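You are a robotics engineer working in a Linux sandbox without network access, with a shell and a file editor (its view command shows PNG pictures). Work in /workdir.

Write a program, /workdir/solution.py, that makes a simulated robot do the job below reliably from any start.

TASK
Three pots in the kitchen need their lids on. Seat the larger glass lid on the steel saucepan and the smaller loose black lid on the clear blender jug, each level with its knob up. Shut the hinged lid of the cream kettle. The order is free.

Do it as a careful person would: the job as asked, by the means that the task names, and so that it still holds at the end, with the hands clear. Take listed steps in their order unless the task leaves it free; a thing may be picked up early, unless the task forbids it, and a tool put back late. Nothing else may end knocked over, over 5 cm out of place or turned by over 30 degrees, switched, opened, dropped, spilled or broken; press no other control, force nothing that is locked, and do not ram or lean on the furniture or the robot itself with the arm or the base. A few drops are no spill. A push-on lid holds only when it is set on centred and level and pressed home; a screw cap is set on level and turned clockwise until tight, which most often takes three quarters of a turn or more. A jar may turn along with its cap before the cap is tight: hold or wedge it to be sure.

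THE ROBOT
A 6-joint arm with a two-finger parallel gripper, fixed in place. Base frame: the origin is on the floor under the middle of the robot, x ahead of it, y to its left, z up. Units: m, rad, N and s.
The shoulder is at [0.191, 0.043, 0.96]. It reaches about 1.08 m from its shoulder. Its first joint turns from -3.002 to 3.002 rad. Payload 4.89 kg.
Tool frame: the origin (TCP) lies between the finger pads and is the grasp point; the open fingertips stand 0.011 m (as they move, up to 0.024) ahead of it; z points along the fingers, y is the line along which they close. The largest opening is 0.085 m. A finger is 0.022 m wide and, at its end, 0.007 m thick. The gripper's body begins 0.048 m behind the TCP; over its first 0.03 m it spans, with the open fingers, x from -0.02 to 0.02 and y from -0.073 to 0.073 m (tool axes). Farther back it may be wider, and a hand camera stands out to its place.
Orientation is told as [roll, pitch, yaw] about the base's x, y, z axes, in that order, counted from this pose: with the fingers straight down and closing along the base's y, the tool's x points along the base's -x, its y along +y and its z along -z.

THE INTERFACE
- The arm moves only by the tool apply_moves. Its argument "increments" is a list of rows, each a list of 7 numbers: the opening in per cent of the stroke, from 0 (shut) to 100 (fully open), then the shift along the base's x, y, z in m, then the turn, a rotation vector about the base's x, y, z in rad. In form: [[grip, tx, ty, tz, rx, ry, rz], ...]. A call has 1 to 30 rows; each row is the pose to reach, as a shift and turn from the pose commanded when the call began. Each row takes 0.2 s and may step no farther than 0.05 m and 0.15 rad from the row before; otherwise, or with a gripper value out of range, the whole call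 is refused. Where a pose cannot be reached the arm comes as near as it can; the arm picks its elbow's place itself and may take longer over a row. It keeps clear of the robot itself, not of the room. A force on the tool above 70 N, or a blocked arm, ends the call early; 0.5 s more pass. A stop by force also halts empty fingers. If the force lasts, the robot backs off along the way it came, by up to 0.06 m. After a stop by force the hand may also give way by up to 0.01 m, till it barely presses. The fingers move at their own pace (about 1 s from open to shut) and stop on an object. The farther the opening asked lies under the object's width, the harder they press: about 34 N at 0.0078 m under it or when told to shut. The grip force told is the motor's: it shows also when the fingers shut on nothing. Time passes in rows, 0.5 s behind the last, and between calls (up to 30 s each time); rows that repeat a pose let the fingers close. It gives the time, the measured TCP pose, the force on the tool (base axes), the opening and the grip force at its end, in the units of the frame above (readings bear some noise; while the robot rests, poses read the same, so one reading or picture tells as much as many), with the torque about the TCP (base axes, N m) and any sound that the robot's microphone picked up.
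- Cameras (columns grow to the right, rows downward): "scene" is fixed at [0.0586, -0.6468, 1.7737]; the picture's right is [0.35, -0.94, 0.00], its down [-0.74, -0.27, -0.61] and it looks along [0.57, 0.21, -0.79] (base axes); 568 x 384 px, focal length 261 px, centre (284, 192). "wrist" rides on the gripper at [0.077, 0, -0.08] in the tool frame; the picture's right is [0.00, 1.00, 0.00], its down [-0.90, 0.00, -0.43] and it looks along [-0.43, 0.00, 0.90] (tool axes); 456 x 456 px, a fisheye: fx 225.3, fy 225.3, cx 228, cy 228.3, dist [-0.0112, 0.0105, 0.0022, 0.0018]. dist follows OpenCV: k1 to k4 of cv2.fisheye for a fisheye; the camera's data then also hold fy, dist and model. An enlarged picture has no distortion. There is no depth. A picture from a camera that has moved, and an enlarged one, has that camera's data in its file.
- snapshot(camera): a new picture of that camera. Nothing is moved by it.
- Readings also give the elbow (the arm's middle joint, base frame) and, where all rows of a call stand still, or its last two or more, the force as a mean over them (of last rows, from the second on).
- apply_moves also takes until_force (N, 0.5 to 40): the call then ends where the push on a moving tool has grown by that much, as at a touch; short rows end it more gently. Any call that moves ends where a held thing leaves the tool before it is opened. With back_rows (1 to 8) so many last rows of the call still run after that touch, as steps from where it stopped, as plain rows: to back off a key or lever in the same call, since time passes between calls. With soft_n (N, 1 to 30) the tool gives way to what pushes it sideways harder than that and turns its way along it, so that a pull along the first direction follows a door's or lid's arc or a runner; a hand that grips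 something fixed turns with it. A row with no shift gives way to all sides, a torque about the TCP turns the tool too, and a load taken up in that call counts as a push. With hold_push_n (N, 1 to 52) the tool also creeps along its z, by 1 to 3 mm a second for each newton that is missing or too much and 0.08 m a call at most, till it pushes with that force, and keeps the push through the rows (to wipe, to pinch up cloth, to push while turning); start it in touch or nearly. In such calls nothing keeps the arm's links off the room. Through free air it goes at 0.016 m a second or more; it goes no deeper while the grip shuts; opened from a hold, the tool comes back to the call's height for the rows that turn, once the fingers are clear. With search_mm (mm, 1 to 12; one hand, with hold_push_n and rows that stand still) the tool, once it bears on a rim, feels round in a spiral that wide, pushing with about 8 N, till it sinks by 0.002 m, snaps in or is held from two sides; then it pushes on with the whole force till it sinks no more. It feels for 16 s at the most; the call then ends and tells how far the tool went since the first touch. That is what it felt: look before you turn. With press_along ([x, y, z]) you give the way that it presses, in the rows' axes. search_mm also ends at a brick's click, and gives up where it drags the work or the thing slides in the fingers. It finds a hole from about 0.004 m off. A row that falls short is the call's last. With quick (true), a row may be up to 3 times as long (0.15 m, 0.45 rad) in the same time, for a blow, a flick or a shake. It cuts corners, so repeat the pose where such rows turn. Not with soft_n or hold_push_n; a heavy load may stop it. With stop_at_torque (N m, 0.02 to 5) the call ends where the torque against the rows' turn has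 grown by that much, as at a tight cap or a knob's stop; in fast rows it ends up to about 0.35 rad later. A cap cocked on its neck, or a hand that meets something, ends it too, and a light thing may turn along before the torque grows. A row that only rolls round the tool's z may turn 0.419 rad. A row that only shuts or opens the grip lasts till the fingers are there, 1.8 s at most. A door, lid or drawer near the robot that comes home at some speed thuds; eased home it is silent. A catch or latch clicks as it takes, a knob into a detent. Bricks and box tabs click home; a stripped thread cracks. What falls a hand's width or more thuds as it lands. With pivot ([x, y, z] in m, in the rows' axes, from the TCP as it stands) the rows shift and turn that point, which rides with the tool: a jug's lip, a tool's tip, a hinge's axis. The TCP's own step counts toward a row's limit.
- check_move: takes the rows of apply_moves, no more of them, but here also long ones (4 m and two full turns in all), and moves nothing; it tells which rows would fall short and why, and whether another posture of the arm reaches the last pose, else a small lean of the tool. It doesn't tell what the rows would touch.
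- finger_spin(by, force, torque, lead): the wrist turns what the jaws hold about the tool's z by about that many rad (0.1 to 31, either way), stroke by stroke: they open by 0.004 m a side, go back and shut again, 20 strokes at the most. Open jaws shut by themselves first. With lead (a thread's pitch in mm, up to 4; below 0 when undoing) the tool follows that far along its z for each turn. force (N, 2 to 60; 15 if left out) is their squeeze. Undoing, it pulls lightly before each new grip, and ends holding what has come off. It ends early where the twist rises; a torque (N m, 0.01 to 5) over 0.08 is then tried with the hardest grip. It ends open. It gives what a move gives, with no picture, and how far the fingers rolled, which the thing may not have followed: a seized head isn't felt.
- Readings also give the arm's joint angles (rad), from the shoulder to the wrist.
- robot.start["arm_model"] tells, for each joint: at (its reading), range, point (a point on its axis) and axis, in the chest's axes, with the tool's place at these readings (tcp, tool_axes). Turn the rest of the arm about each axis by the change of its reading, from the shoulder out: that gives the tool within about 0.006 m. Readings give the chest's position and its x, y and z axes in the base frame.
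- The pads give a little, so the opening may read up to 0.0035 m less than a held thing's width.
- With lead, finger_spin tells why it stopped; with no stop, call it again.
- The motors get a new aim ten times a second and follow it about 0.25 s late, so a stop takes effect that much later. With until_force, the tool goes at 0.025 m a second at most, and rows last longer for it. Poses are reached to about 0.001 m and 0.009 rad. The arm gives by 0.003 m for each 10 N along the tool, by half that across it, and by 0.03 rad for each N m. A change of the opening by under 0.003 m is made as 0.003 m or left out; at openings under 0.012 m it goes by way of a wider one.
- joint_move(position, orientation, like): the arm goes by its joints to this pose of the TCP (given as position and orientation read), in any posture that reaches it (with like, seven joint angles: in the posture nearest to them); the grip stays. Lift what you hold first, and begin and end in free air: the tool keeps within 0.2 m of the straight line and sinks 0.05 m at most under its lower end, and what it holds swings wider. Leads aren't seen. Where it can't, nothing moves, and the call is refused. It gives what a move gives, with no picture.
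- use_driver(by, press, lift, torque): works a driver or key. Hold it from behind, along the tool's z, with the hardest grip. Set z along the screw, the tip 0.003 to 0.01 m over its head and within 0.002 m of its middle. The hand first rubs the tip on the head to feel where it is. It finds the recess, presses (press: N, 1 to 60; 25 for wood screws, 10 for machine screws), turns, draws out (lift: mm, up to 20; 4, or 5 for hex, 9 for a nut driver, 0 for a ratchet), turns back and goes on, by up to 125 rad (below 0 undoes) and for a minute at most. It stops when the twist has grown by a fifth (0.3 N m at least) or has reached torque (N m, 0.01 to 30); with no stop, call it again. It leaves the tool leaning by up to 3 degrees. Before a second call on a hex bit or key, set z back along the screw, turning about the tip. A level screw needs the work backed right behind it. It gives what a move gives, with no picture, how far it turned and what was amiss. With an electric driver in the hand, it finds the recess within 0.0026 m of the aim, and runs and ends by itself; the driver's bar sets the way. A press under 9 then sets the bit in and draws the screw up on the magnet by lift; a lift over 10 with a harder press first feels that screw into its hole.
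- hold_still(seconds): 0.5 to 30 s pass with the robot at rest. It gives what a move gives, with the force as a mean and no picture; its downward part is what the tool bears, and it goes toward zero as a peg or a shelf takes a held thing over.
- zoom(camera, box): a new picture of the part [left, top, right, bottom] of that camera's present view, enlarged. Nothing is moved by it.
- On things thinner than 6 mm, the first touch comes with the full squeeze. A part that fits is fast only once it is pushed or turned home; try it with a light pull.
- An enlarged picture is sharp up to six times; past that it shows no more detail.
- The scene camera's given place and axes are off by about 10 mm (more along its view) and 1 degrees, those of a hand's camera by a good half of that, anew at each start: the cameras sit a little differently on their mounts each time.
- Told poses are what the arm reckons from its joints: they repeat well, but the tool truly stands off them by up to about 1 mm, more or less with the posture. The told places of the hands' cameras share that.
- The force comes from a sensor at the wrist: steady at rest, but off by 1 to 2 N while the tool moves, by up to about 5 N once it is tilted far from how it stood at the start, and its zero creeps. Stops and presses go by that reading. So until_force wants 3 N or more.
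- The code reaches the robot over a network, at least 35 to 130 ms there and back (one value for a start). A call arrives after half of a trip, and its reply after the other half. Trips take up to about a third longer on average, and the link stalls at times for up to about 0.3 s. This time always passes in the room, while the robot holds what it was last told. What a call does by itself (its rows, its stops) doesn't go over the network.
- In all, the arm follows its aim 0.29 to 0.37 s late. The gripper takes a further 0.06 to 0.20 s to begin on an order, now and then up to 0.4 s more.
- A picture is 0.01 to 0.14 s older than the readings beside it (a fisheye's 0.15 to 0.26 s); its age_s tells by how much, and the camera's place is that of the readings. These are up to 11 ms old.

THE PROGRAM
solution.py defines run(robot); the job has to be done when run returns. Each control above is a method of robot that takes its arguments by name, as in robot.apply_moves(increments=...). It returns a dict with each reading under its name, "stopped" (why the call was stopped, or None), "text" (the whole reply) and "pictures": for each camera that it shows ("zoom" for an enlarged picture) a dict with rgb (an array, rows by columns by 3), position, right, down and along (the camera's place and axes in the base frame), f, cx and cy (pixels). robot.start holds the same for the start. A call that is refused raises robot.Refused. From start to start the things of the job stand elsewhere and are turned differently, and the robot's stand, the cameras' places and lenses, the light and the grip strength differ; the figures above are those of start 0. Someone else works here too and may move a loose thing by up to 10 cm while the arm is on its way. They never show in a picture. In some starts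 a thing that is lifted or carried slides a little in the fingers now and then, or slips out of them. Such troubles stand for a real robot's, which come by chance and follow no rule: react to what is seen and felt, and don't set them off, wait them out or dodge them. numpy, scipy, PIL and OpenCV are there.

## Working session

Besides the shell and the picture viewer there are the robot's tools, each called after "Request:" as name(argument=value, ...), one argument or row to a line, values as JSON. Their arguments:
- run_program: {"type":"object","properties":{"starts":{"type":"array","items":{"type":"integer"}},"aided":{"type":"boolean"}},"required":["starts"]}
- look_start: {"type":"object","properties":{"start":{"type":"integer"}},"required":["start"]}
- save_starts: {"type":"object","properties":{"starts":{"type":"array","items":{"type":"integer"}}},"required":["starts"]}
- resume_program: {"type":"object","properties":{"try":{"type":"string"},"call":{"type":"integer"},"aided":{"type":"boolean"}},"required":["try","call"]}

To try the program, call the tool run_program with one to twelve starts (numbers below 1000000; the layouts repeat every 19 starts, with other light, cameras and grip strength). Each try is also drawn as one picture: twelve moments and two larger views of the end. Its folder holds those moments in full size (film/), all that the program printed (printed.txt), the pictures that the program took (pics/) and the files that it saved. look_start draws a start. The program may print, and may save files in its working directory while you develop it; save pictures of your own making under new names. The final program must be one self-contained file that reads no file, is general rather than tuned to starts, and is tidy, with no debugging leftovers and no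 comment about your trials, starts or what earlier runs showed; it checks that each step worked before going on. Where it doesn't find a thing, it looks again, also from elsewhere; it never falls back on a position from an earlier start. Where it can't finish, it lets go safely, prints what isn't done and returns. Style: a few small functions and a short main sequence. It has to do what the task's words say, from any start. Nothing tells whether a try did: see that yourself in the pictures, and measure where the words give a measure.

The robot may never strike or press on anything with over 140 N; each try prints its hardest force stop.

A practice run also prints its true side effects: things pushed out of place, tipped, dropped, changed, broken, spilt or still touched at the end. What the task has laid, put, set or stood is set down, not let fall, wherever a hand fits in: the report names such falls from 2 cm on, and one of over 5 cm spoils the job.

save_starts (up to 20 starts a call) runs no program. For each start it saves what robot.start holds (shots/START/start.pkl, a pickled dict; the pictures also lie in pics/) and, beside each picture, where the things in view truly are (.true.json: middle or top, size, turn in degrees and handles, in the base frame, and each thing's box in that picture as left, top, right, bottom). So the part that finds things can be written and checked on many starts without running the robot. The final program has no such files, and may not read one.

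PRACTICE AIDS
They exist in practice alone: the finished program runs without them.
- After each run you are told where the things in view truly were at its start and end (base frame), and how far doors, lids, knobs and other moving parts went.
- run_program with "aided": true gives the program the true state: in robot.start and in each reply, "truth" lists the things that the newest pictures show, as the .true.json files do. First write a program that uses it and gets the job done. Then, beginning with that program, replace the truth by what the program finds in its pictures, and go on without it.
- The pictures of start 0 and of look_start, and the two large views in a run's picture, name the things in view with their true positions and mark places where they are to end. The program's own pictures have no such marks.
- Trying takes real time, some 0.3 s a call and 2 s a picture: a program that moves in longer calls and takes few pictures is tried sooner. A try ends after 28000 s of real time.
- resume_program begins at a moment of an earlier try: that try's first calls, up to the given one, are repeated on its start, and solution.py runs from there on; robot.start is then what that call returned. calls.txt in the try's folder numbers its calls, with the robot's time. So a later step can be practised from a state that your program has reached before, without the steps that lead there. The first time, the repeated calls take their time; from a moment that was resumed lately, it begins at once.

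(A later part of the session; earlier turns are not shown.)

```bash
cd /workdir; cat dev/mk.sh; wc -l dev/*.py; cat dev/p1_vision.py
```

```text
#!/bin/sh
cd /workdir/dev
if [ "$1" = final ]; then cat p1_vision.py p2_job.py > ../solution.py; else cat p1_vision.py p2_job.py hook.py > ../solution.py; fi
python -m py_compile ../solution.py && wc -l ../solution.py
   63 dev/base.py
   44 dev/cal.py
   22 dev/dir.py
   22 dev/e1.py
   45 dev/e2.py
   11 dev/e3.py
   55 dev/e4.py
   14 dev/e5.py
    6 dev/e6.py
   36 dev/heat.py
   27 dev/heat2.py
   62 dev/hook.py
   34 dev/lib.py
   12 dev/mont.py
   17 dev/ov.py
  417 dev/p1_vision.py
  454 dev/p2_job.py
   21 dev/plane.py
   16 dev/sumr.py
   23 dev/t1.py
   16 dev/t2.py
    5 dev/t3.py
   34 dev/t4.py
   19 dev/t5.py
    9 dev/t6.py
    9 dev/t7.py
   19 dev/t8.py
   62 dev/vis.py
 1574 total
"""Put the lids on the saucepan and the blender jug, and shut the kettle.

The hand camera is calibrated from a short survey. Every thing is then found by
matching its outline to the edges in the pictures, and is looked at again before
and after each step. Lengths are in metres, angles in radians.
"""
from collections import namedtuple
from dataclasses import dataclass, field
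from itertools import combinations, product

import cv2
import numpy as np
from scipy.ndimage import maximum_filter
from scipy.optimize import least_squares
from scipy.spatial.distance import cdist
from scipy.spatial.transform import Rotation

UP = np.array([0.0, 0.0, 1.0])
TOOL_DOWN = np.diag([-1.0, 1.0, -1.0])
STROKE = 0.085
RNG = np.random.default_rng(0)

Pose = namedtuple("Pose", "at axes")


class Setback(Exception):
    """A step did not go as it should."""


# ------------------------------------------------------------------ geometry

def length(v):
    return np.linalg.norm(v, axis=-1)


def unit(v):
    return v / (length(v)[..., None] + 1e-12)


def flat(v):
    return v * [1.0, 1.0, 0.0]


def at_height(point, z):
    return np.array([point[0], point[1], z])


def bearing(angle):
    return np.array([np.cos(angle), np.sin(angle), 0.0])


def turn(rotvec):
    return Rotation.from_rotvec(rotvec).as_matrix()


def turn_onto(a, b):
    """The smallest rotation that takes direction a to direction b."""
    return turn(unit(np.cross(a, b)) * np.arccos(np.clip(a @ b, -1, 1)))


def tilt(pose):
    return np.arccos(np.clip(pose.axes[2, 2], -1, 1))


def placed(points, pose):
    return pose.at + np.asarray(points) @ pose.axes.T


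def leaning(heading, lean):
    """Tool axes that point down and towards `heading`, with the camera behind."""
    return turn(UP * heading) @ turn([0, -lean, 0]) @ TOOL_DOWN


def heading_of(tool_axes):
    return np.arctan2(-tool_axes[0, 1], tool_axes[1, 1])


def circle(radius, z, count=None):
    count = count or max(16, int(radius * 800))
    return np.array([radius * bearing(a) + z * UP for a in np.arange(count) * 2 * np.pi / count])


def ring_edges(*rings):
    """Points and directions along level circles, each given as (radius, z)."""
    points = np.vstack([circle(*ring) for ring in rings])
    return np.hstack([points, unit(np.cross(UP, points))])


def line_edges(*lines):
    """Points and directions along straight lines, each given as (start, end)."""
    return np.array([[*point, *unit(np.subtract(end, start))]
                     for start, end in lines for point in np.linspace(start, end, 14)])


def balls(points, radius):
    return np.array([[*point, radius] for point in points])


def placed_balls(body, pose):
    return np.c_[placed(body[:, :3], pose), body[:, 3]]


def fingertip(opening):
    """How far the fingertips stand ahead of the TCP: they swing forward as they shut."""
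    return np.sqrt(0.0572 ** 2 - (opening / 2 - 0.005) ** 2) - 0.0322


def gripper_body(opening):
    side = [(opening / 2 + 0.005, 0.010, 0.014), (opening / 2 + 0.008, -0.008, 0.015),
            (opening / 2 + 0.012, -0.028, 0.020), (opening / 4 + 0.030, -0.055, 0.026)]
    return np.array([(0, sign * y, z, r) for y, z, r in side for sign in (-1, 1)]
                    + [(0, 0, -0.075, 0.036)])


WRIST_BODY = np.array([(0, 0, z, 0.044) for z in (-0.12, -0.16, -0.20, -0.24)]
                      + [(0.077, 0, -0.085, 0.026), (0.052, 0, -0.11, 0.02)])


# -------------------------------------------------------------------- shapes

@dataclass(eq=False)
class Shape:
    """What a thing looks like. Its origin is its knob, or the middle of its rim."""
    name: str
    height: float                   # of the origin over the counter
    edges: np.ndarray               # outline points with their directions
    dark: np.ndarray = field(default_factory=lambda: np.zeros((0, 3)))
    body: np.ndarray = None         # balls that enclose it
    handle: "Shape" = None          # the parts that tell which way it is turned
    sure: float = 0.3               # the least match that counts as found


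@dataclass(eq=False)
class Lid(Shape):
    pot: Shape = None
    knob_width: float = 0.0
    seat: float = 0.0               # of the origin over the pot's rim, when seated
    cover: tuple = ()               # outlines of what it hides from the camera
    leans: tuple = ()               # of the tool when it takes the knob, best first
    top: float = 0.0                # of its top face beside the knob, from the origin

    @property
    def wide(self):
        """The opening with which the fingers come and go."""
        return self.knob_width + 0.024


SAUCEPAN = Shape(
    "saucepan", 0.1585, ring_edges((0.0885, 0), (0.0845, -0.008)),
    body=np.vstack([balls(circle(0.074, z, 14), 0.016) for z in (-0.014, -0.045, -0.075)]
                   + [balls(np.linspace((0.1, 0, -0.018), (0.25, 0, -0.008), 10), 0.016)]),
    handle=Shape("saucepan handle", 0, line_edges(
        *[((0.125, 0.009 * s, -0.015), (0.24, 0.014 * s, -0.007)) for s in (-1, 1)])))

JUG = Shape(
    "blender jug", 0.2055, ring_edges((0.069, 0), (0.029, -0.179), (0.051, -0.175)),
    body=np.array([(0, 0, z, 0.07 + 0.1 * z) for z in np.arange(-0.17, -0.04, 0.03)]
                  + [*balls(circle(0.055, -0.015, 12), 0.018)]
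                  + [(0.1, 0, z, 0.022) for z in (-0.04, -0.065, -0.09, -0.115)]),
    handle=Shape("jug handle", 0, line_edges(
        *[((x, 0, -0.04), (x, 0, -0.11)) for x in (0.104, 0.12)]),
        dark=np.array([(0.09, 0, -0.028), (0.09, 0, -0.125)]
                      + [(0.112, 0, z) for z in (-0.045, -0.065, -0.085, -0.105)])))

KETTLE = Shape(
    "kettle", 0.2105, ring_edges((0.058, -0.001), (0.0555, 0.0005), (0.08, -0.177)),
    dark=circle(0.02, 0, 6),
    body=np.array([(0, 0, z, 0.06 - 0.2 * z) for z in np.arange(-0.17, -0.01, 0.03)]
                  + [(0.065, 0, -0.015, 0.022), (0, -0.1, -0.175, 0.025)]
                  + [(-0.11, 0, z, 0.025) for z in (-0.03, -0.07, -0.11, -0.15)]),
    handle=Shape("kettle handle", 0, line_edges(
        *[((x, 0, -0.045), (x, 0, -0.135)) for x in (-0.135, -0.115)]),
        dark=np.array([(-0.089, 0, -0.016), (-0.099, 0, -0.152)]
                      + [(-0.125, 0, z) for z in (-0.05, -0.075, -0.1, -0.125)])))
KETTLE_HINGE = np.array([-0.062, 0, 0.0045])

GLASS_LID = Lid(
    "glass lid", 0.0535,
    ring_edges((0.0903, -0.0443), (0.0808, -0.044), (0.02, 0.0015), (0.012, -0.0225)),
    dark=circle(0.01, 0, 6),
    body=np.vstack([balls(circle(0.08, -0.044, 20), 0.011), [(0, 0, -0.018, 0.026)]]),
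    pot=SAUCEPAN, knob_width=0.042, seat=0.046, top=-0.021, leans=(0.63,),
    cover=(circle(0.091, -0.0445), circle(0.078, -0.042)), sure=0.38)

BLACK_LID = Lid(
    "black lid", 0.0345, ring_edges((0.0728, -0.012), (0.073, -0.023), (0.0245, 0.001)),
    dark=np.vstack([circle(0.015, 0.002, 4), circle(0.055, -0.01, 12)]),
    body=np.vstack([balls(circle(0.059, -0.021, 16), 0.016), [(0, 0, -0.015, 0.026)]]),
    pot=JUG, knob_width=0.053, seat=0.022, top=-0.0105, leans=(0.3, 0.44, 0.56),
    cover=(circle(0.075, -0.016),), sure=0.3)

THINGS = (KETTLE, SAUCEPAN, JUG, GLASS_LID, BLACK_LID)


# ------------------------------------------------------------------ pictures

class View:
    """One picture, with where it was taken from and maps of its edges and dark areas."""
    SCALE = 2

    def __init__(self, picture, tool=None, opening=STROKE):
        self.picture, self.tool, self.opening = picture, tool, opening
        self.at = np.array(picture["position"], float)
        self.axes = np.array([picture[k] for k in ("right", "down", "along")], float).T
        self.fisheye = picture.get("model") == "fisheye"
        self.hidden, self.layers, self.blurred = [], None, {}

    def correct(self, mount_error):
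        """Allow for the way the camera truly sits on the hand."""
        self.at = self.at + self.axes @ mount_error[3:]
        self.axes = self.axes @ turn(mount_error[:3])
        return self

    def hide(self, outlines):
        """Ignore the area that these outlines enclose."""
        self.hidden, self.layers, self.blurred = outlines, None, {}
        return self

    def bend(self, angle):
        k, square = [float(k) for k in self.picture["dist"]], angle * angle
        return 1 + square * (k[0] + square * (k[1] + square * (k[2] + square * k[3])))

    def project(self, points):
        """Pixel columns and rows of points, counted from the first pixel's middle."""
        x, y, z = np.moveaxis((points - self.at).astype("f") @ self.axes.astype("f"), -1, 0)
        if self.fisheye:
            off_axis = np.hypot(x, y) + 1e-9
            angle = np.arctan2(off_axis, z)
            gain = angle * self.bend(angle) / off_axis
        else:
            gain = 1 / np.maximum(z, 1e-3)
        f, cx, cy = (float(self.picture[k]) for k in ("f", "cx", "cy"))
        return np.stack([cx - 0.5 + f * gain * x, cy - 0.5 + f * gain * y], -1)

    def map_pixels(self, points):
        return (self.project(points) + 0.5) * self.SCALE - 0.5

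    def rays(self, pixels):
        """Directions of fisheye pixels, in the camera's axes."""
        off = (pixels + 0.5 - [self.picture["cx"], self.picture["cy"]]) / self.picture["f"]
        angle = length(off)
        for _ in range(8):
            angle = length(off) / self.bend(angle)
        return np.c_[unit(off) * np.sin(angle)[:, None], np.cos(angle)]

    def free_area(self):
        """Where the picture shows the room rather than the hand or the lens's border."""
        free = np.zeros(np.array(self.picture["rgb"].shape[:2]) * self.SCALE, np.uint8)
        rim = self.at + circle(np.sin(1.05), np.cos(1.05), 60) @ self.axes.T
        cv2.fillPoly(free, [np.int32(self.map_pixels(rim))], 1)
        for *centre, radius in placed_balls(gripper_body(self.opening), self.tool):
            facing = Pose(np.array(centre), turn_onto(UP, unit(centre - self.at)))
            cv2.fillPoly(free, [np.int32(self.map_pixels(placed(circle(radius, 0), facing)))], 0)
        if self.hidden:
            cv2.fillPoly(free, [np.int32(self.map_pixels(line)) for line in self.hidden], 0)
        return cv2.erode(free, np.ones((7, 7)), borderValue=0).astype("f")

    def make_layers(self):
        """Thin edges (as cosine and sine of twice their direction), darkness, free area."""
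        rgb = cv2.resize(self.picture["rgb"], None, fx=self.SCALE, fy=self.SCALE,
                         interpolation=cv2.INTER_CUBIC)
        lab = cv2.GaussianBlur(cv2.cvtColor(rgb.astype("f") / 255, cv2.COLOR_RGB2Lab), (0, 0), 1.2)
        gx, gy = cv2.Sobel(lab, -1, 1, 0), cv2.Sobel(lab, -1, 0, 1)
        cos2, sin2 = (gx * gx - gy * gy).sum(2), 2 * (gx * gy).sum(2)
        power, across = np.hypot(cos2, sin2) + 1e-6, np.arctan2(sin2, cos2) / 2
        rows, columns = np.indices(power.shape, dtype="f")
        dx, dy, free = np.cos(across), np.sin(across), self.free_area()
        crest = ((power >= cv2.remap(power, columns + dx, rows + dy, cv2.INTER_LINEAR))
                 & (power > cv2.remap(power, columns - dx, rows - dy, cv2.INTER_LINEAR)))
        grain = 6 * np.median(power[free > 0])
        weight = crest * free / (power + grain) / np.maximum(abs(dx), abs(dy))
        dark = np.tanh((0.55 * np.percentile(lab[free > 0, 0], 85) - lab[..., 0]) / 8)
        return np.dstack([-cos2 * weight, -sin2 * weight, dark * free, free]).astype(np.float16)

    def maps(self, slack):
        """The layers as bytes, with the edges spread out by `slack` radians, and their stride."""
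        sigma = 2 ** (round(2 * np.log2(max(1, slack * self.picture["f"] * self.SCALE))) / 2)
        stride = max(1, int(sigma / 1.4))
        if self.layers is None:
            self.layers = self.make_layers()
        if sigma not in self.blurred:
            layers = self.layers.astype("f")
            edges = cv2.GaussianBlur(layers[..., :2].copy(), (0, 0), sigma) * float(2.5 * sigma)
            layers[..., :2] = edges * layers[..., 3:] / np.maximum(1, length(edges))[..., None]
            self.blurred[sigma] = np.uint8(128.5 + 127 * layers[::stride, ::stride])
        return self.blurred[sigma], stride

    def evidence(self, points, directions, dark_points, slack):
        """For each pose: edge support, edge points seen, darkness, dark points seen."""
        maps, stride = self.maps(slack / np.median(length(points[:, 0] - self.at)))

        def read(pixels):
            levels = cv2.remap(maps, pixels / stride, None, cv2.INTER_LINEAR, borderValue=(128,) * 4)
            return (levels.astype("f") - 128) / 127

        pixels = self.map_pixels(points)
        dx, dy = np.moveaxis(unit(self.map_pixels(points + 1e-3 * directions) - pixels), -1, 0)
        seen = read(pixels)
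        support = seen[..., 0] * (dx * dx - dy * dy) + seen[..., 1] * 2 * dx * dy
        sums = np.zeros((4, len(points)))
        sums[:2] = support.sum(1), seen[..., 3].sum(1)
        if dark_points.size:
            sums[2:] = read(self.map_pixels(dark_points))[..., 2:].sum(1).T
        return sums


def match(shape, views, at, axes, slack, thin=1):
    """How well the shape fits the views at each of many poses, from about 0 to 1."""
    back, edges = np.swapaxes(axes, -1, -2), shape.edges[::thin]
    points, dark_points = at[:, None] + edges[:, :3] @ back, at[:, None] + shape.dark @ back
    support, seen, dark, dark_seen = sum(
        view.evidence(points, edges[:, 3:] @ back, dark_points, slack) for view in views)
    darkness = dark / (dark_seen + 0.01) if len(shape.dark) else 1
    return support / (seen + 0.1 * len(edges) * len(views)) - 0.15 * (1 - darkness)


def refine(shape, views, pose, spread, slacks=(0.003, 0.0015, 0.0008), thin=1, tries=120):
    """The best pose near the given one, and its match.

    `spread` tells how far off it may be: shifts along and turns about its own axes.
    """
    def stepped(steps):
        return pose.at + steps[:, :3] @ pose.axes.T, pose.axes @ turn(steps[:, 3:])

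    mean, scatter = np.zeros(6), np.diag(np.square(spread))
    for slack in np.repeat(slacks, 5):
        steps = RNG.multivariate_normal(mean, scatter, tries, method="eigh")
        steps[0] = mean
        best = steps[np.argsort(match(shape, views, *stepped(steps), slack, thin))[-tries // 8:]]
        scatter = 0.15 * scatter + 0.85 * (best - mean).T @ (best - mean) / len(best)
        mean = best.mean(0)
    at, axes = stepped(mean[None])
    return Pose(at[0], axes[0]), match(shape, views, at, axes, 0.0015)[0]


def search(shape, views, centre, reach, heights, tipped=0.0):
    """The best pose within `reach` of a point, at about one of the heights, and its match."""
    steps = np.arange(-reach, reach + 1e-6, 0.012)
    guesses = []
    for z in heights:
        grid = np.array([[(centre[0] + x, centre[1] + y, z) for y in steps] for x in steps])
        scores = np.array([match(shape, views, row, np.eye(3)[None], 0.007, thin=3) for row in grid])
        peaks = scores == maximum_filter(scores, 5)
        guesses += zip(scores[peaks], grid[peaks])
    guesses.sort(key=lambda guess: -guess[0])
    spread = np.array([0.007, 0.007, 0.008 if tipped else 0.003, tipped, tipped, 0])
    fits = [refine(shape, views, Pose(at, np.eye(3)), spread, (0.005, 0.0025), thin=3, tries=64)
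            for _, at in guesses[:8]]
    return refine(shape, views, max(fits, key=lambda fit: fit[1])[0], spread / 3)


def turned_by_handle(shape, views, pose):
    """The pose, turned about the vertical to where the views show the handle."""
    axes = turn(np.outer(np.radians(np.arange(0, 360, 2)), UP))
    scores = match(shape.handle, views, np.tile(pose.at, (len(axes), 1)), axes, 0.003)
    return Pose(pose.at, axes[np.argmax(scores)])


def common_spots(views):
    """Spots seen in two views: the views' numbers and the spot's ray in each."""
    sift, found, pairs = cv2.SIFT_create(contrastThreshold=0.015, enable_precise_upscale=True), [], []
    for view in views:
        grey = cv2.cvtColor(view.picture["rgb"], cv2.COLOR_RGB2GRAY)
        free = view.free_area()[::view.SCALE, ::view.SCALE].astype(np.uint8)
        spots, looks = sift.detectAndCompute(grey, cv2.erode(free, np.ones((9, 9))))
        found.append((view.rays(np.array([spot.pt for spot in spots])), unit(np.sqrt(looks))))
    for i, j in combinations(range(len(views)), 2):
        (rays_i, looks_i), (rays_j, looks_j) = found[i], found[j]
        planes = unit(np.cross(views[j].at - views[i].at, rays_i @ views[i].axes.T))
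        unlike = cdist(looks_i, looks_j) + (abs(planes @ views[j].axes @ rays_j.T) > 0.1)
        best, ranked = unlike.argmin(1), np.sort(unlike, 1)
        good = (ranked[:, 0] < 0.8 * ranked[:, 1]) & (unlike.argmin(0)[best] == np.arange(len(best)))
        pairs += [(i, j, rays_i[k], rays_j[best[k]]) for k in np.flatnonzero(good)]
    return [np.array(column) for column in zip(*pairs)]


def calibrate(views):
    """The camera's mounting error (turn, shift) and the height of the counter."""
    i, j, rays_i, rays_j = common_spots(views)
    told_at, told_axes = np.array([v.at for v in views]), np.array([v.axes for v in views])

    def sight_lines(error):
        at, axes = told_at + told_axes @ error[3:], told_axes @ turn(error[:3])
        return (at[i], at[j] - at[i],
                np.einsum("nij,nj->ni", axes[i], rays_i), np.einsum("nij,nj->ni", axes[j], rays_j))

    def misses(error):
        _, base, a, b = sight_lines(error)
        angles = (np.cross(base, a) * b).sum(1) / np.hypot(*length(np.cross(base, [a, b])))
        return np.r_[angles * views[0].picture["f"], error / 0.015]

    error = np.zeros(6)
    for pixels in (3, 1, 0.4):
        error = least_squares(misses, error, loss="cauchy", f_scale=pixels, x_scale=0.01).x
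    start, base, a, b = sight_lines(error)
    ranges = length(np.cross(base, b)) / (length(np.cross(a, b)) + 1e-9)
    heights = (start[:, 2] + ranges * a[:, 2])[abs(misses(error)[:-6]) < 1]
    heights = heights[heights > 0.5]
    apart = abs(heights - heights[:, None])
    return error, np.median(heights[apart[np.argmax((apart < 0.006).sum(1))] < 0.008])


def wall_heading(views, counter, towards):
    """The heading that faces the wall: the room's axis nearest to the direction `towards`."""
    steps = np.arange(-0.8, 0.8, 0.004)
    x, y = np.meshgrid(towards[0] + steps, towards[1] + steps)
    headings = np.arctan2(towards[1], towards[0]) + np.radians(np.arange(-45, 45, 0.5))
    votes = np.zeros(len(headings))
    for view in views:
        pixels = view.project(np.dstack([x, y, np.full_like(x, counter)]))
        grey = cv2.cvtColor(view.picture["rgb"], cv2.COLOR_RGB2GRAY)
        from_above = cv2.remap(grey, pixels, None, cv2.INTER_LINEAR)
        lines = cv2.createLineSegmentDetector().detect(from_above)[0][:, 0]
        run = lines[:, 2:] - lines[:, :2]
        off = headings[:, None] - np.arctan2(run[:, 1], run[:, 0])
        votes += np.exp(60 * (np.cos(4 * off) - 1)) @ length(run)
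    return headings[np.argmax(votes)]
```

```bash
cd /workdir; cat dev/p2_job.py
```

```text
# --------------------------------------------------------------------- robot

class Arm:
    """The robot, with the pose and the opening that it was last told."""

    def __init__(self, robot):
        self.robot, self.reading = robot, robot.start
        self.aim, self.grip = self.pose, 100.0
        self.mount_error = np.zeros(6)
        self.clicked = False

    @property
    def pose(self):
        axes = Rotation.from_euler("xyz", self.reading["orientation"]).as_matrix() @ TOOL_DOWN
        return Pose(np.array(self.reading["position"]), axes)

    @property
    def opening(self):
        return self.reading["gripper_width"]

    def row(self, at, axes):
        twist = Rotation.from_matrix(axes @ self.aim.axes.T).as_rotvec()
        return np.r_[at - self.aim.at, twist]

    def with_grip(self, rows):
        return [[self.grip, *map(float, row)] for row in rows]

    def reaches(self, stops, axes):
        rows = self.with_grip([self.row(at, axes) for at in stops])
        return "would fall short" not in self.robot.check_move(increments=rows)

    def send(self, rows, **options):
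        self.reading = self.robot.apply_moves(increments=self.with_grip(rows), **options)
        self.clicked |= "click" in str(self.reading.get("heard"))
        if self.reading["stopped"]:
            self.aim = self.pose
        return self.reading["stopped"]

    def set_opening(self, opening):
        self.grip = 100 * opening / STROKE
        self.send(np.zeros((3, 6)))

    def go(self, at, axes, step, **options):
        """Go straight to a pose, and tell why the arm stopped short of it, if it did."""
        axes = self.aim.axes if axes is None else axes
        row = self.row(at, axes)
        count = int(np.clip(np.ceil(max(length(row[:3]) / step, length(row[3:]) / 0.13)), 1, 28))
        stopped = self.send(np.outer(np.r_[np.arange(1, count + 1) / count, 1, 1], row), **options)
        if not stopped and length(self.pose.at - at) > 0.02:
            stopped = "the arm fell short"
        self.aim = self.pose if stopped else Pose(at, axes)
        return stopped

    def move(self, at, axes=None, step=0.04):
        """Move through free air."""
        stopped = self.go(at, axes, step)
        if stopped:
            raise Setback(stopped)

    def feel(self, at, force):
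        """Move slowly, and tell whether something was met on the way."""
        return bool(self.go(at, None, 0.004, until_force=force))

    def look(self):
        picture = self.robot.snapshot(camera="wrist")["pictures"]["wrist"]
        return View(picture, self.pose, self.opening).correct(self.mount_error)

    def look_around(self, swing=0.0):
        """Pictures from an arc of places in front of the robot."""
        views = []
        for side, reach, heading, lean in VIEWPOINTS:
            self.move(reach * bearing(side + swing) + VIEW_HEIGHT * UP, leaning(heading + swing, lean))
            views.append(self.look())
        return views


VIEW_HEIGHT = 1.27
VIEWPOINTS = [(-0.87, 0.45, -0.09, 0.26), (-0.70, 0.48, -0.79, 0.52), (-0.26, 0.52, -1.22, 0.17),
              (0.21, 0.56, -0.52, 0.44), (-0.14, 0.52, 0.35, 0.26)]
WORKSPACE = ((0.6, 0.0), 0.72)      # its middle, and how far it reaches to each side
STAND_OFF = 0.09


def hand_body(axes, opening):
    """Balls that enclose the hand and the wrist, placed about the TCP."""
    return placed_balls(np.vstack([gripper_body(opening), WRIST_BODY]), Pose(np.zeros(3), axes))


def crowding(body, stops, obstacles):
    """A cost that grows fast as a body, taken through the stops, nears the obstacles."""
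    trail = np.vstack([np.linspace(a, b, 2 + int(length(b - a) / 0.015))
                       for a, b in zip(stops, stops[1:])])
    gaps = cdist((trail[:, None] + body[:, :3]).reshape(-1, 3), obstacles[:, :3]) - obstacles[:, 3]
    gaps = gaps.min(1).reshape(len(trail), -1) - body[:, 3]
    return np.exp(-gaps.min(1) / 0.008).sum()


# ------------------------------------------------------------------- kitchen

class Kitchen:
    """The counter, the way to the wall, and where each thing was last seen."""

    def __init__(self, arm):
        self.arm = arm
        views = [arm.look(), *arm.look_around()]
        arm.mount_error, self.counter = calibrate(views)
        views = [view.correct(arm.mount_error) for view in views]
        self.places = {shape: self.spot(shape, views, *WORKSPACE)[0] for shape in THINGS}
        self.first_places = dict(self.places)
        middles = np.array([place.at for place in self.places.values()])
        self.heading = wall_heading(views, self.counter, np.median(middles, 0))
        self.inward, self.along = bearing(self.heading), bearing(self.heading + np.pi / 2)
        self.front = np.sort(middles @ self.inward)[1]      # the depth of the front row of things
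        self.cruise = self.counter + 0.3                    # the empty hand travels this high

    def spot(self, shape, views, centre, reach, anyhow=False):
        """The thing's pose in the views, and its match. With `anyhow`, also raised or tipped."""
        pose, score = search(shape, views, centre, reach, [self.counter + shape.height])
        if anyhow:
            heights = np.linspace(self.counter + shape.height, self.seat(shape)[2], 6)
            tipped = search(shape, views, centre, reach, heights, 0.14)
            pose, score = tipped if tipped[1] > score + 0.04 else (pose, score)
        return turned_by_handle(shape, views, pose) if shape.handle else pose, score

    def seat(self, lid):
        """Where the lid's knob is when the lid sits on its pot."""
        return self.places[lid.pot].at + lid.seat * UP

    def near_seat(self, lid):
        return length(self.places[lid].at - self.seat(lid)) < 0.06

    def obstacles(self, *but):
        return np.vstack([placed_balls(shape.body, place)
                          for shape, place in self.places.items() if shape not in but])

    def withdraw(self):
        """Back the empty hand out to the height at which it travels."""
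        arm = self.arm
        if arm.aim.at[2] < self.cruise - 0.005:
            arm.move(arm.aim.at - STAND_OFF * arm.aim.axes[:, 2])
        if arm.aim.at[2] < self.cruise - 0.005:
            arm.move(at_height(arm.aim.at, self.cruise))

    def close_views(self, at):
        """Two pictures of a place, taken without going under the wall units."""
        back = max(0.11, at @ self.inward - self.front - 0.19)
        eye = at_height(at - back * self.inward, max(self.cruise, at[2] + 0.13))
        axes = leaning(self.heading, 0.52 if at[2] > self.counter + 0.1 else 0.3)
        views, eyes = [], [eye + side * self.along for side in (-0.06, 0.06)]
        for eye in sorted(eyes, key=lambda eye: length(eye - self.arm.aim.at)):
            if self.arm.reaches([eye], axes):
                self.arm.move(eye, axes)
            views.append(self.arm.look())
        return views

    def find(self, shape):
        """Look at a thing from close by; if it isn't there, search the whole counter for it."""
        anyhow = isinstance(shape, Lid)
        for swing in (0.08, -0.08, 0.16, 0.0):
            guess = self.places[shape].at
            pose, score = self.spot(shape, self.close_views(guess), guess, 0.18, anyhow)
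            if score < shape.sure:
                pose, _ = self.spot(shape, self.arm.look_around(swing), *WORKSPACE, anyhow)
            self.places[shape] = pose
            if score >= shape.sure and length(flat(pose.at - guess)) < 0.06:
                return pose
        raise Setback(f"the {shape.name} is not to be seen")


# -------------------------------------------------------------------- kettle

def shut_kettle(kitchen):
    """Tip the lid over with the shut fingers, then press it until its catch clicks."""
    arm, kettle = kitchen.arm, kitchen.find(KETTLE)
    axes = leaning(kitchen.heading, 0.61)

    def at_lid(angle, gap):
        """The TCP's place with the fingertips `gap` off the lid's front, opened by `angle`."""
        lid = Pose(placed(KETTLE_HINGE, kettle), kettle.axes @ turn([0, -angle, 0]))
        return placed([0.098, 0, gap], lid) - 0.018 * axes[:, 2]

    arm.set_opening(0)
    arm.clicked = False
    arm.move(at_lid(1.83, 0.022), axes)
    for angle in (1.4, 1.1, 0.8):
        arm.feel(at_lid(angle, 0.022), 15)
    arm.move(at_lid(0, 0.04))
    for force in (16, 28, 40, 40):
        if arm.clicked or not arm.feel(at_lid(0, -0.015), force):
            break
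    arm.move(arm.aim.at + 0.03 * UP, step=0.015)
    kitchen.withdraw()
    arm.set_opening(STROKE)
    if not arm.clicked:
        raise Setback("the kettle's catch did not click")


# ---------------------------------------------------------------------- lids

def plan_grasp(kitchen, lid):
    """The stops down to the lid's knob, and the tool axes, that keep clearest of other things."""
    place, obstacles, options = kitchen.places[lid], kitchen.obstacles(lid), []
    if tilt(place) > 0.6:
        raise Setback(f"the {lid.name} lies too steeply to be taken by its knob")
    for lean, swing in product(lid.leans, np.radians(np.arange(-60, 61, 15))):
        axes = turn_onto(UP, place.axes[:, 2]) @ leaning(kitchen.heading + swing, lean)
        lowest_corner = axes @ [0.01, 0, fingertip(lid.knob_width)]
        at = placed([0, 0, lid.top + 0.002], place) - lowest_corner
        before = at - STAND_OFF * axes[:, 2]
        stops = [at_height(before, max(kitchen.cruise, before[2])), before, at]
        cost = crowding(hand_body(axes, lid.wide), stops, obstacles)
        options.append((cost + 2 * lean + abs(swing), stops, axes))
    for _, stops, axes in sorted(options, key=lambda option: option[0])[:12]:
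        if kitchen.arm.reaches(stops, axes):
            return stops, axes
    raise Setback(f"the {lid.name} is out of reach")


def has_moved(kitchen, lid, by):
    """Look at the lid from where the hand is, note its place, and tell whether that changed."""
    view, before = kitchen.arm.look(), kitchen.places[lid]
    pose, score = max(refine(lid, [view], before, (0.002, 0.002, 0.002, 0, 0, 0)),
                      search(lid, [view], before.at, 0.13, [before.at[2]]), key=lambda fit: fit[1])
    if score < lid.sure:
        raise Setback(f"the {lid.name} is no longer where it was")
    kitchen.places[lid] = pose
    return length(flat(pose.at - before.at)) > by


def holds(arm, lid):
    return arm.grip == 0 and abs(arm.opening - lid.knob_width) < 0.008


def take(kitchen, lid):
    """Grip the lid by its knob, and follow it if it is moved meanwhile."""
    arm = kitchen.arm
    for _ in range(4):
        (above, before, at), axes = plan_grasp(kitchen, lid)
        planned_for = kitchen.places[lid].at
        arm.set_opening(lid.wide)
        arm.move(above, axes)
        arm.move(before)
        if not has_moved(kitchen, lid, 0.015):
            at = at + kitchen.places[lid].at - planned_for
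            arm.move(at - 0.05 * axes[:, 2])
            blocked = arm.feel(at, 5)
            if not has_moved(kitchen, lid, 0.005) and not blocked:
                arm.set_opening(0)
                if not has_moved(kitchen, lid, 0.008) and holds(arm, lid):
                    return Load(kitchen, lid)
                arm.set_opening(lid.wide)
        kitchen.withdraw()
    raise Setback(f"the fingers did not get the {lid.name}'s knob")


class Load:
    """A lid in the hand: how it sits in the fingers, and the way that it has come."""

    def __init__(self, kitchen, lid):
        self.kitchen, self.arm, self.lid, self.trail = kitchen, kitchen.arm, lid, []
        place, normal = kitchen.places[lid], kitchen.places[lid].axes[:, 2]
        across = unit(np.cross(self.arm.pose.axes[:, 1], normal))
        self.note(Pose(place.at, np.c_[across, np.cross(normal, across), normal]))
        self.normal_when_taken = self.hold.axes[:, 2]

    def note(self, pose):
        tool = self.arm.pose
        self.hold = Pose((pose.at - tool.at) @ tool.axes, tool.axes.T @ pose.axes)

    @property
    def pose(self):
        tool = self.arm.pose
        return Pose(placed(self.hold.at, tool), tool.axes @ self.hold.axes)

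    def levelled(self, heading=None):
        """Tool axes with which the lid is level, and the hand faces `heading` if one is given."""
        axes = turn_onto(self.arm.aim.axes @ self.hold.axes[:, 2], UP) @ self.arm.aim.axes
        return axes if heading is None else turn(UP * (heading - heading_of(axes))) @ axes

    def body(self, axes):
        """Balls that enclose the level lid and the hand, placed about the knob."""
        hand = hand_body(axes, self.lid.knob_width)
        hand[:, :3] -= axes @ self.hold.at
        return np.vstack([self.lid.body, hand])

    def carry(self, at, axes, step=0.03):
        """Take the knob to a place."""
        stopped = self.arm.go(at - axes @ self.hold.at, axes, step)
        self.kitchen.places[self.lid] = self.pose
        if not holds(self.arm, self.lid):
            raise Setback(f"the {self.lid.name} slipped out of the fingers")
        if stopped:
            raise Setback(stopped)
        self.trail.append((at, heading_of(axes)))

    def follow(self, stops, heading=None):
        for stop in stops:
            if length(stop - self.pose.at) > 0.005:
                self.carry(stop, self.levelled(heading))

    def check(self):
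        """See how the lid sits in the fingers now, and give the view past it."""
        view, lid, pose = self.arm.look(), self.lid, self.pose
        kept, score = refine(lid, [view], pose, (0.0005, 0.0005, 0.0005, 0, 0, 0), (0.0015, 0.0008))
        fits = [refine(lid, [view], Pose(pose.at - drop * UP, pose.axes),
                       (0.003, 0.001, 0.003, 0.08, 0.12, 0), (0.009, 0.004, 0.0015, 0.0008))
                for drop in (0, 0, 0.004, 0.004, 0.008, 0.012)]
        self.note(max([(kept, score + 0.025)] + fits, key=lambda fit: fit[1])[0])
        if self.hold.axes[:, 2] @ self.normal_when_taken < np.cos(0.25):
            raise Setback(f"the {lid.name} hangs askew in the fingers")
        return view.hide([placed(outline, self.pose) for outline in lid.cover])

    def lower(self, at):
        """Lower the level lid over a place until it touches, or is well below that place."""
        self.carry(at_height(at, self.pose.at[2]), self.levelled())
        self.arm.feel(self.arm.aim.at - (self.pose.at[2] - at[2] + 0.012) * UP, 4)
        self.kitchen.places[self.lid] = self.pose
        if not holds(self.arm, self.lid):
            raise Setback(f"the {self.lid.name} slipped out of the fingers")

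    def put_back(self):
        """Return the lid the way that it came, and lower it where it was raised."""
        trail = self.trail[::-1]
        for at, heading in trail[:-1]:
            axes = self.arm.aim.axes if at[2] > trail[0][0][2] - 0.005 else self.levelled()
            self.carry(at, turn(UP * (heading - heading_of(axes))) @ axes)
        if trail:
            self.lower(trail[-1][0] - 0.007 * UP)


def lift(load, height):
    """Slide the lid out from under what may stand over its rim, and raise it where that is free."""
    kitchen, lid, axes = load.kitchen, load.lid, load.arm.aim.axes
    out = load.pose.at + 0.007 * UP
    on_pot, back = kitchen.near_seat(lid), flat(kitchen.first_places[lid].at - out)
    load.carry(out, axes, 0.01)
    if not on_pot:
        load.trail.clear()
        out = out + unit(back) * min(length(back), 0.04) * (length(back) < 0.13)
        out = out - 0.012 * kitchen.inward
        load.carry(out, axes, 0.015)
    low = at_height(out, min(out[2] + 0.045, height))
    body, obstacles, options = load.body(load.levelled()), kitchen.obstacles(lid), []
    for side, front in product(np.arange(-0.15, 0.16, 0.03), (0, 0.02, 0.04, 0.06)):
        aside = low + side * kitchen.along - front * kitchen.inward
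        stops = [low, aside, at_height(aside, height)]
        options.append((crowding(body, stops, obstacles) + 4 * abs(side) + 16 * front, stops))
    load.follow(min(options, key=lambda option: option[0])[1])


def way_to_pot(load, over):
    """The clearest short way to a place beside the pot, from which the camera sees the pot."""
    kitchen, start, options = load.kitchen, load.pose.at, []
    body, obstacles = load.body(load.levelled(kitchen.heading)), kitchen.obstacles(load.lid, load.lid.pot)
    for side, share in product(np.radians((-90, -45, 0, 45, 90)), (0, 0.3, 0.6, 1)):
        beside = over - 0.13 * bearing(kitchen.heading + side)
        if beside @ kitchen.inward > min(kitchen.front, over @ kitchen.inward) - 0.02:
            via = start + share * ((beside - start) @ kitchen.along) * kitchen.along
            stops = np.array([start, via, beside, over])
            cost = crowding(body, stops, obstacles) + 4 * length(np.diff(stops, axis=0)).sum()
            options.append((cost + 0.01 * share, [via, beside]))
    return min(options, key=lambda option: option[0])[1]


def bring_over_pot(load, height):
    """Carry the lid to right over its pot, following the pot if it has been moved."""
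    kitchen, shape = load.kitchen, load.lid.pot
    for _ in range(3):
        pot = kitchen.places[shape]
        over = at_height(pot.at, height)
        load.follow(way_to_pot(load, over), kitchen.heading)
        views = [load.check()]
        load.follow([over], kitchen.heading)
        pose, score = kitchen.spot(shape, views + [load.check()], pot.at, 0.13)
        if score < 0.25:
            break
        if length(flat(pose.at - pot.at)) < 0.007:
            kitchen.places[shape] = Pose((pot.at + pose.at) / 2, pot.axes)
            return
        kitchen.places[shape] = pose
    raise Setback(f"the {shape.name} is not to be seen under the lid")


def set_on_pot(load):
    """Lower the lid until it touches; unless it has then sunk into its seat, aim again."""
    kitchen, lid = load.kitchen, load.lid
    height = kitchen.places[lid.pot].at[2] + lid.height + 0.03
    lift(load, height)
    for allowed in (0.0045, 0.0045, 0.009):
        bring_over_pot(load, height)
        load.lower(kitchen.seat(lid))
        load.check()
        if abs(load.pose.at[2] - kitchen.seat(lid)[2]) < allowed:
            return
        load.carry(at_height(load.pose.at, height), load.arm.aim.axes, 0.015)
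    raise Setback(f"the {lid.name} does not sink into the {lid.pot.name}")


def is_seated(kitchen, lid):
    """Look whether the lid lies level on its pot, as deep as it goes."""
    if not kitchen.near_seat(lid):
        return False
    seat = kitchen.seat(lid)
    pose, score = search(lid, kitchen.close_views(seat), seat, 0.03, [seat[2]], 0.06)
    return score >= lid.sure and abs(pose.at[2] - seat[2]) + 0.08 * tilt(pose) < 0.0055


def put_lid_on(kitchen, lid):
    arm = kitchen.arm
    if is_seated(kitchen, lid):
        return
    if not kitchen.near_seat(lid):
        kitchen.find(lid.pot)
    kitchen.find(lid)
    load = take(kitchen, lid)
    try:
        set_on_pot(load)
    except Setback:
        if holds(arm, lid):
            load.put_back()
        raise
    finally:
        arm.set_opening(lid.wide)
        kitchen.withdraw()
        arm.set_opening(STROKE)
    if not is_seated(kitchen, lid):
        raise Setback(f"the {lid.name} does not sit right")


# ---------------------------------------------------------------------- main

def attempt(step, kitchen, *arguments):
    """Try a step until it has worked, a few times at the most, and tell whether it has."""
    for _ in range(6):
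        try:
            kitchen.withdraw()
            kitchen.arm.set_opening(STROKE)
            step(kitchen, *arguments)
            return True
        except Setback as setback:
            print(f"Setback: {setback}.")
    return False


def run(robot):
    kitchen = Kitchen(Arm(robot))
    done = {"shutting the kettle": attempt(shut_kettle, kitchen)}
    for lid in (BLACK_LID, GLASS_LID, BLACK_LID):
        done[f"putting the {lid.name} on the {lid.pot.name}"] = attempt(put_lid_on, kitchen, lid)
    for job in done:
        if not done[job]:
            print(f"Not done: {job}.")
```

```bash
cd /workdir; cat dev/hook.py; cat dev/sumr.py; ls runs | tail -20
```

```text
# ---- dev hook
import pickle, time, traceback, builtins
np.set_printoptions(precision=4,suppress=True,linewidth=200)
_S=np.sqrt(.5)
def _uv(p): p=np.asarray(p,float); return np.stack([(p[...,0]+p[...,1])*_S,(p[...,0]-p[...,1])*_S,p[...,2]],-1)
_F=[];_LOG=[];_T={};_ARM=[]
def _log(*a):
    if not _F: _F.append(open('log.txt','w'))
    _F[0].write(' '.join(map(str,a))+'\n');_F[0].flush()
def print(*a):
    _log('PRINT',*a);builtins.print(*[str(x)[:160] for x in a])
_NM={'glass lid':'saucepan lid','black lid':'blender lid','kettle':'kettle lid'}
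def _true(sh):
    n=_NM.get(sh.name,sh.name);t=_T.get(n)
    if t is None: return None
    if n=='kettle lid': return _uv(_uv(t['pivot'])+[.062,0,-.0045])
    c=np.array(t['centre'])-{'saucepan':.083,'blender jug':.026}.get(n,0)*bearing(np.radians(t['yaw']))
    c[2]+={'saucepan':.045,'blender jug':.103,'saucepan lid':.0245,'blender lid':.015}[n]
    return c
def _stack():
    return '>'.join(f.name for f in traceback.extract_stack() if f.filename==__file__ and f.name[0] not in '_<w' and f.name not in('run','attempt','go','send','move'))[-48:]
class _Robot:
    def __init__(s,r): s._r=r;s.start=r.start;s._note(r.start);s.n=0;s.rel={}
    def _note(s,r):
        for t in r.get('truth',[]):
            o=_T.get(t['name']);held=_ARM and _ARM[0].grip==0 and t['name'].endswith('lid') and np.linalg.norm(np.array(t['centre'])-r.get('position',_ARM[0].pose.at))<.06
            if o and not held and t['name'] not in('kettle lid','slice of bread') and np.linalg.norm(np.array(o['centre'])-t['centre'])>.004: _log('  MOVED',t['name'],_uv(o['centre']),_uv(t['centre']),'tilt',t.get('tilt'))
            if held and 'position' in r and t['name']!='kettle lid': _log('    held',(_uv(np.array(t['centre'])-r['position'])*1e3).round(1),'tilt',t.get('tilt'))
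            _T[t['name']]=t
    def __getattr__(s,k):
        f=getattr(s._r,k)
        if not callable(f) or k=='Refused': return f
        def _call(**kw):
            r=f(**kw);s.n+=1
            if k=='apply_moves':
                _log(s.n,f"{r['t']:.0f}s",_stack(),_uv(r['position']).round(4),'F',r['wrist_force'],'w',r['gripper_width'],{a:b for a,b in kw.items() if a!='increments'} or '',(r['stopped'] or '').replace('the force on the tool changed by as much as was asked','TOUCH').split('; the comm')[0][:200],r.get('heard',''))
            s._note(r)
            if k=='snapshot':
                a=_ARM[0];_LOG.append(dict(n=s.n,tag=_stack(),cam='wrist',pic=r['pictures']['wrist'],p=a.pose.at,R=a.pose.axes,w=a.opening,T=dict(_T),cal=a.mount_error))
            return r
        return _call
def _wrap(name):
    f=globals()[name]
    def wrapped(shape,views,*a,**k):
        p,s=f(shape,views,*a,**k)
        st=traceback.extract_stack()
        if not any(x.name=='search' for x in st):
            c=_true(shape);_log('   ',name,shape.name,len(views),_uv(p.at),'err',None if c is None else (_uv(p.at-c)*1e3).round(1),'tilt %.1f score %.2f'%(np.degrees(tilt(p)),s))
        return p,s
    globals()[name]=wrapped
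_wrap('search');_wrap('refine')
_ai=Arm.__init__
def _init(s,r): _ai(s,r);_ARM.append(s)
Arm.__init__=_init
_run=run
def run(robot):
    try: _run(_Robot(robot))
    finally:
        pickle.dump(_LOG,open('log.pkl','wb'))
        for n in _T: _log('END',n,_uv(_T[n]['centre']),_T[n].get('tilt'),_T[n].get('now'))
import sys,glob,re,numpy as np
for d in sorted(glob.glob(f'/workdir/runs/{sys.argv[1]}_*')):
    L=open(d+'/log.txt').read().split('\n');print('==',d.split('/')[-1],next((l.split()[1] for l in L[::-1] if re.match(r'\d+ \d+s',l)),''))
    prev=None;call=''
    for l in L:
        if re.match(r'\d+ \d+s',l):
            call=' '.join(l.split()[:3])[:70]
            if 'set_opening' in l: prev=None
            if ('stopped' in l or 'fell' in l) and not ('TOUCH' in l and('lower' in l or 'kettle' in l)): print('  STOP',l[:260])
            if re.search('thud|crack',l): print('  SOUND',call,l[-30:])
        if 'MOVED' in l: print(l[:120],'@',call)
        if 'PRINT' in l: print(' ',l[:200])
        if 'held' in l and l.startswith('    held'):
            v=np.array(l.split('[')[1].split(']')[0].split(),float);t=float(l.split()[-1])
            if prev is not None and(np.abs(v-prev[0]).max()>2 or abs(t-prev[1])>2): print('  SLID',prev,v,t,'@',call)
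            prev=(v,t)
006_start2
007_start1
007_start9
008_start23
008_start27
008_start29
008_start30
008_start31
008_start32
008_start33
008_start34
009_start0
010_start23
010_start27
010_start29
010_start34
010_start35
010_start36
010_start37
010_start38
```

```bash
cd /workdir; cp dev/p1_vision.py dev/p1_v1.bak; cp dev/p2_job.py dev/p2_v1.bak; dev/mk.sh final
```

```text
871 ../solution.py
```

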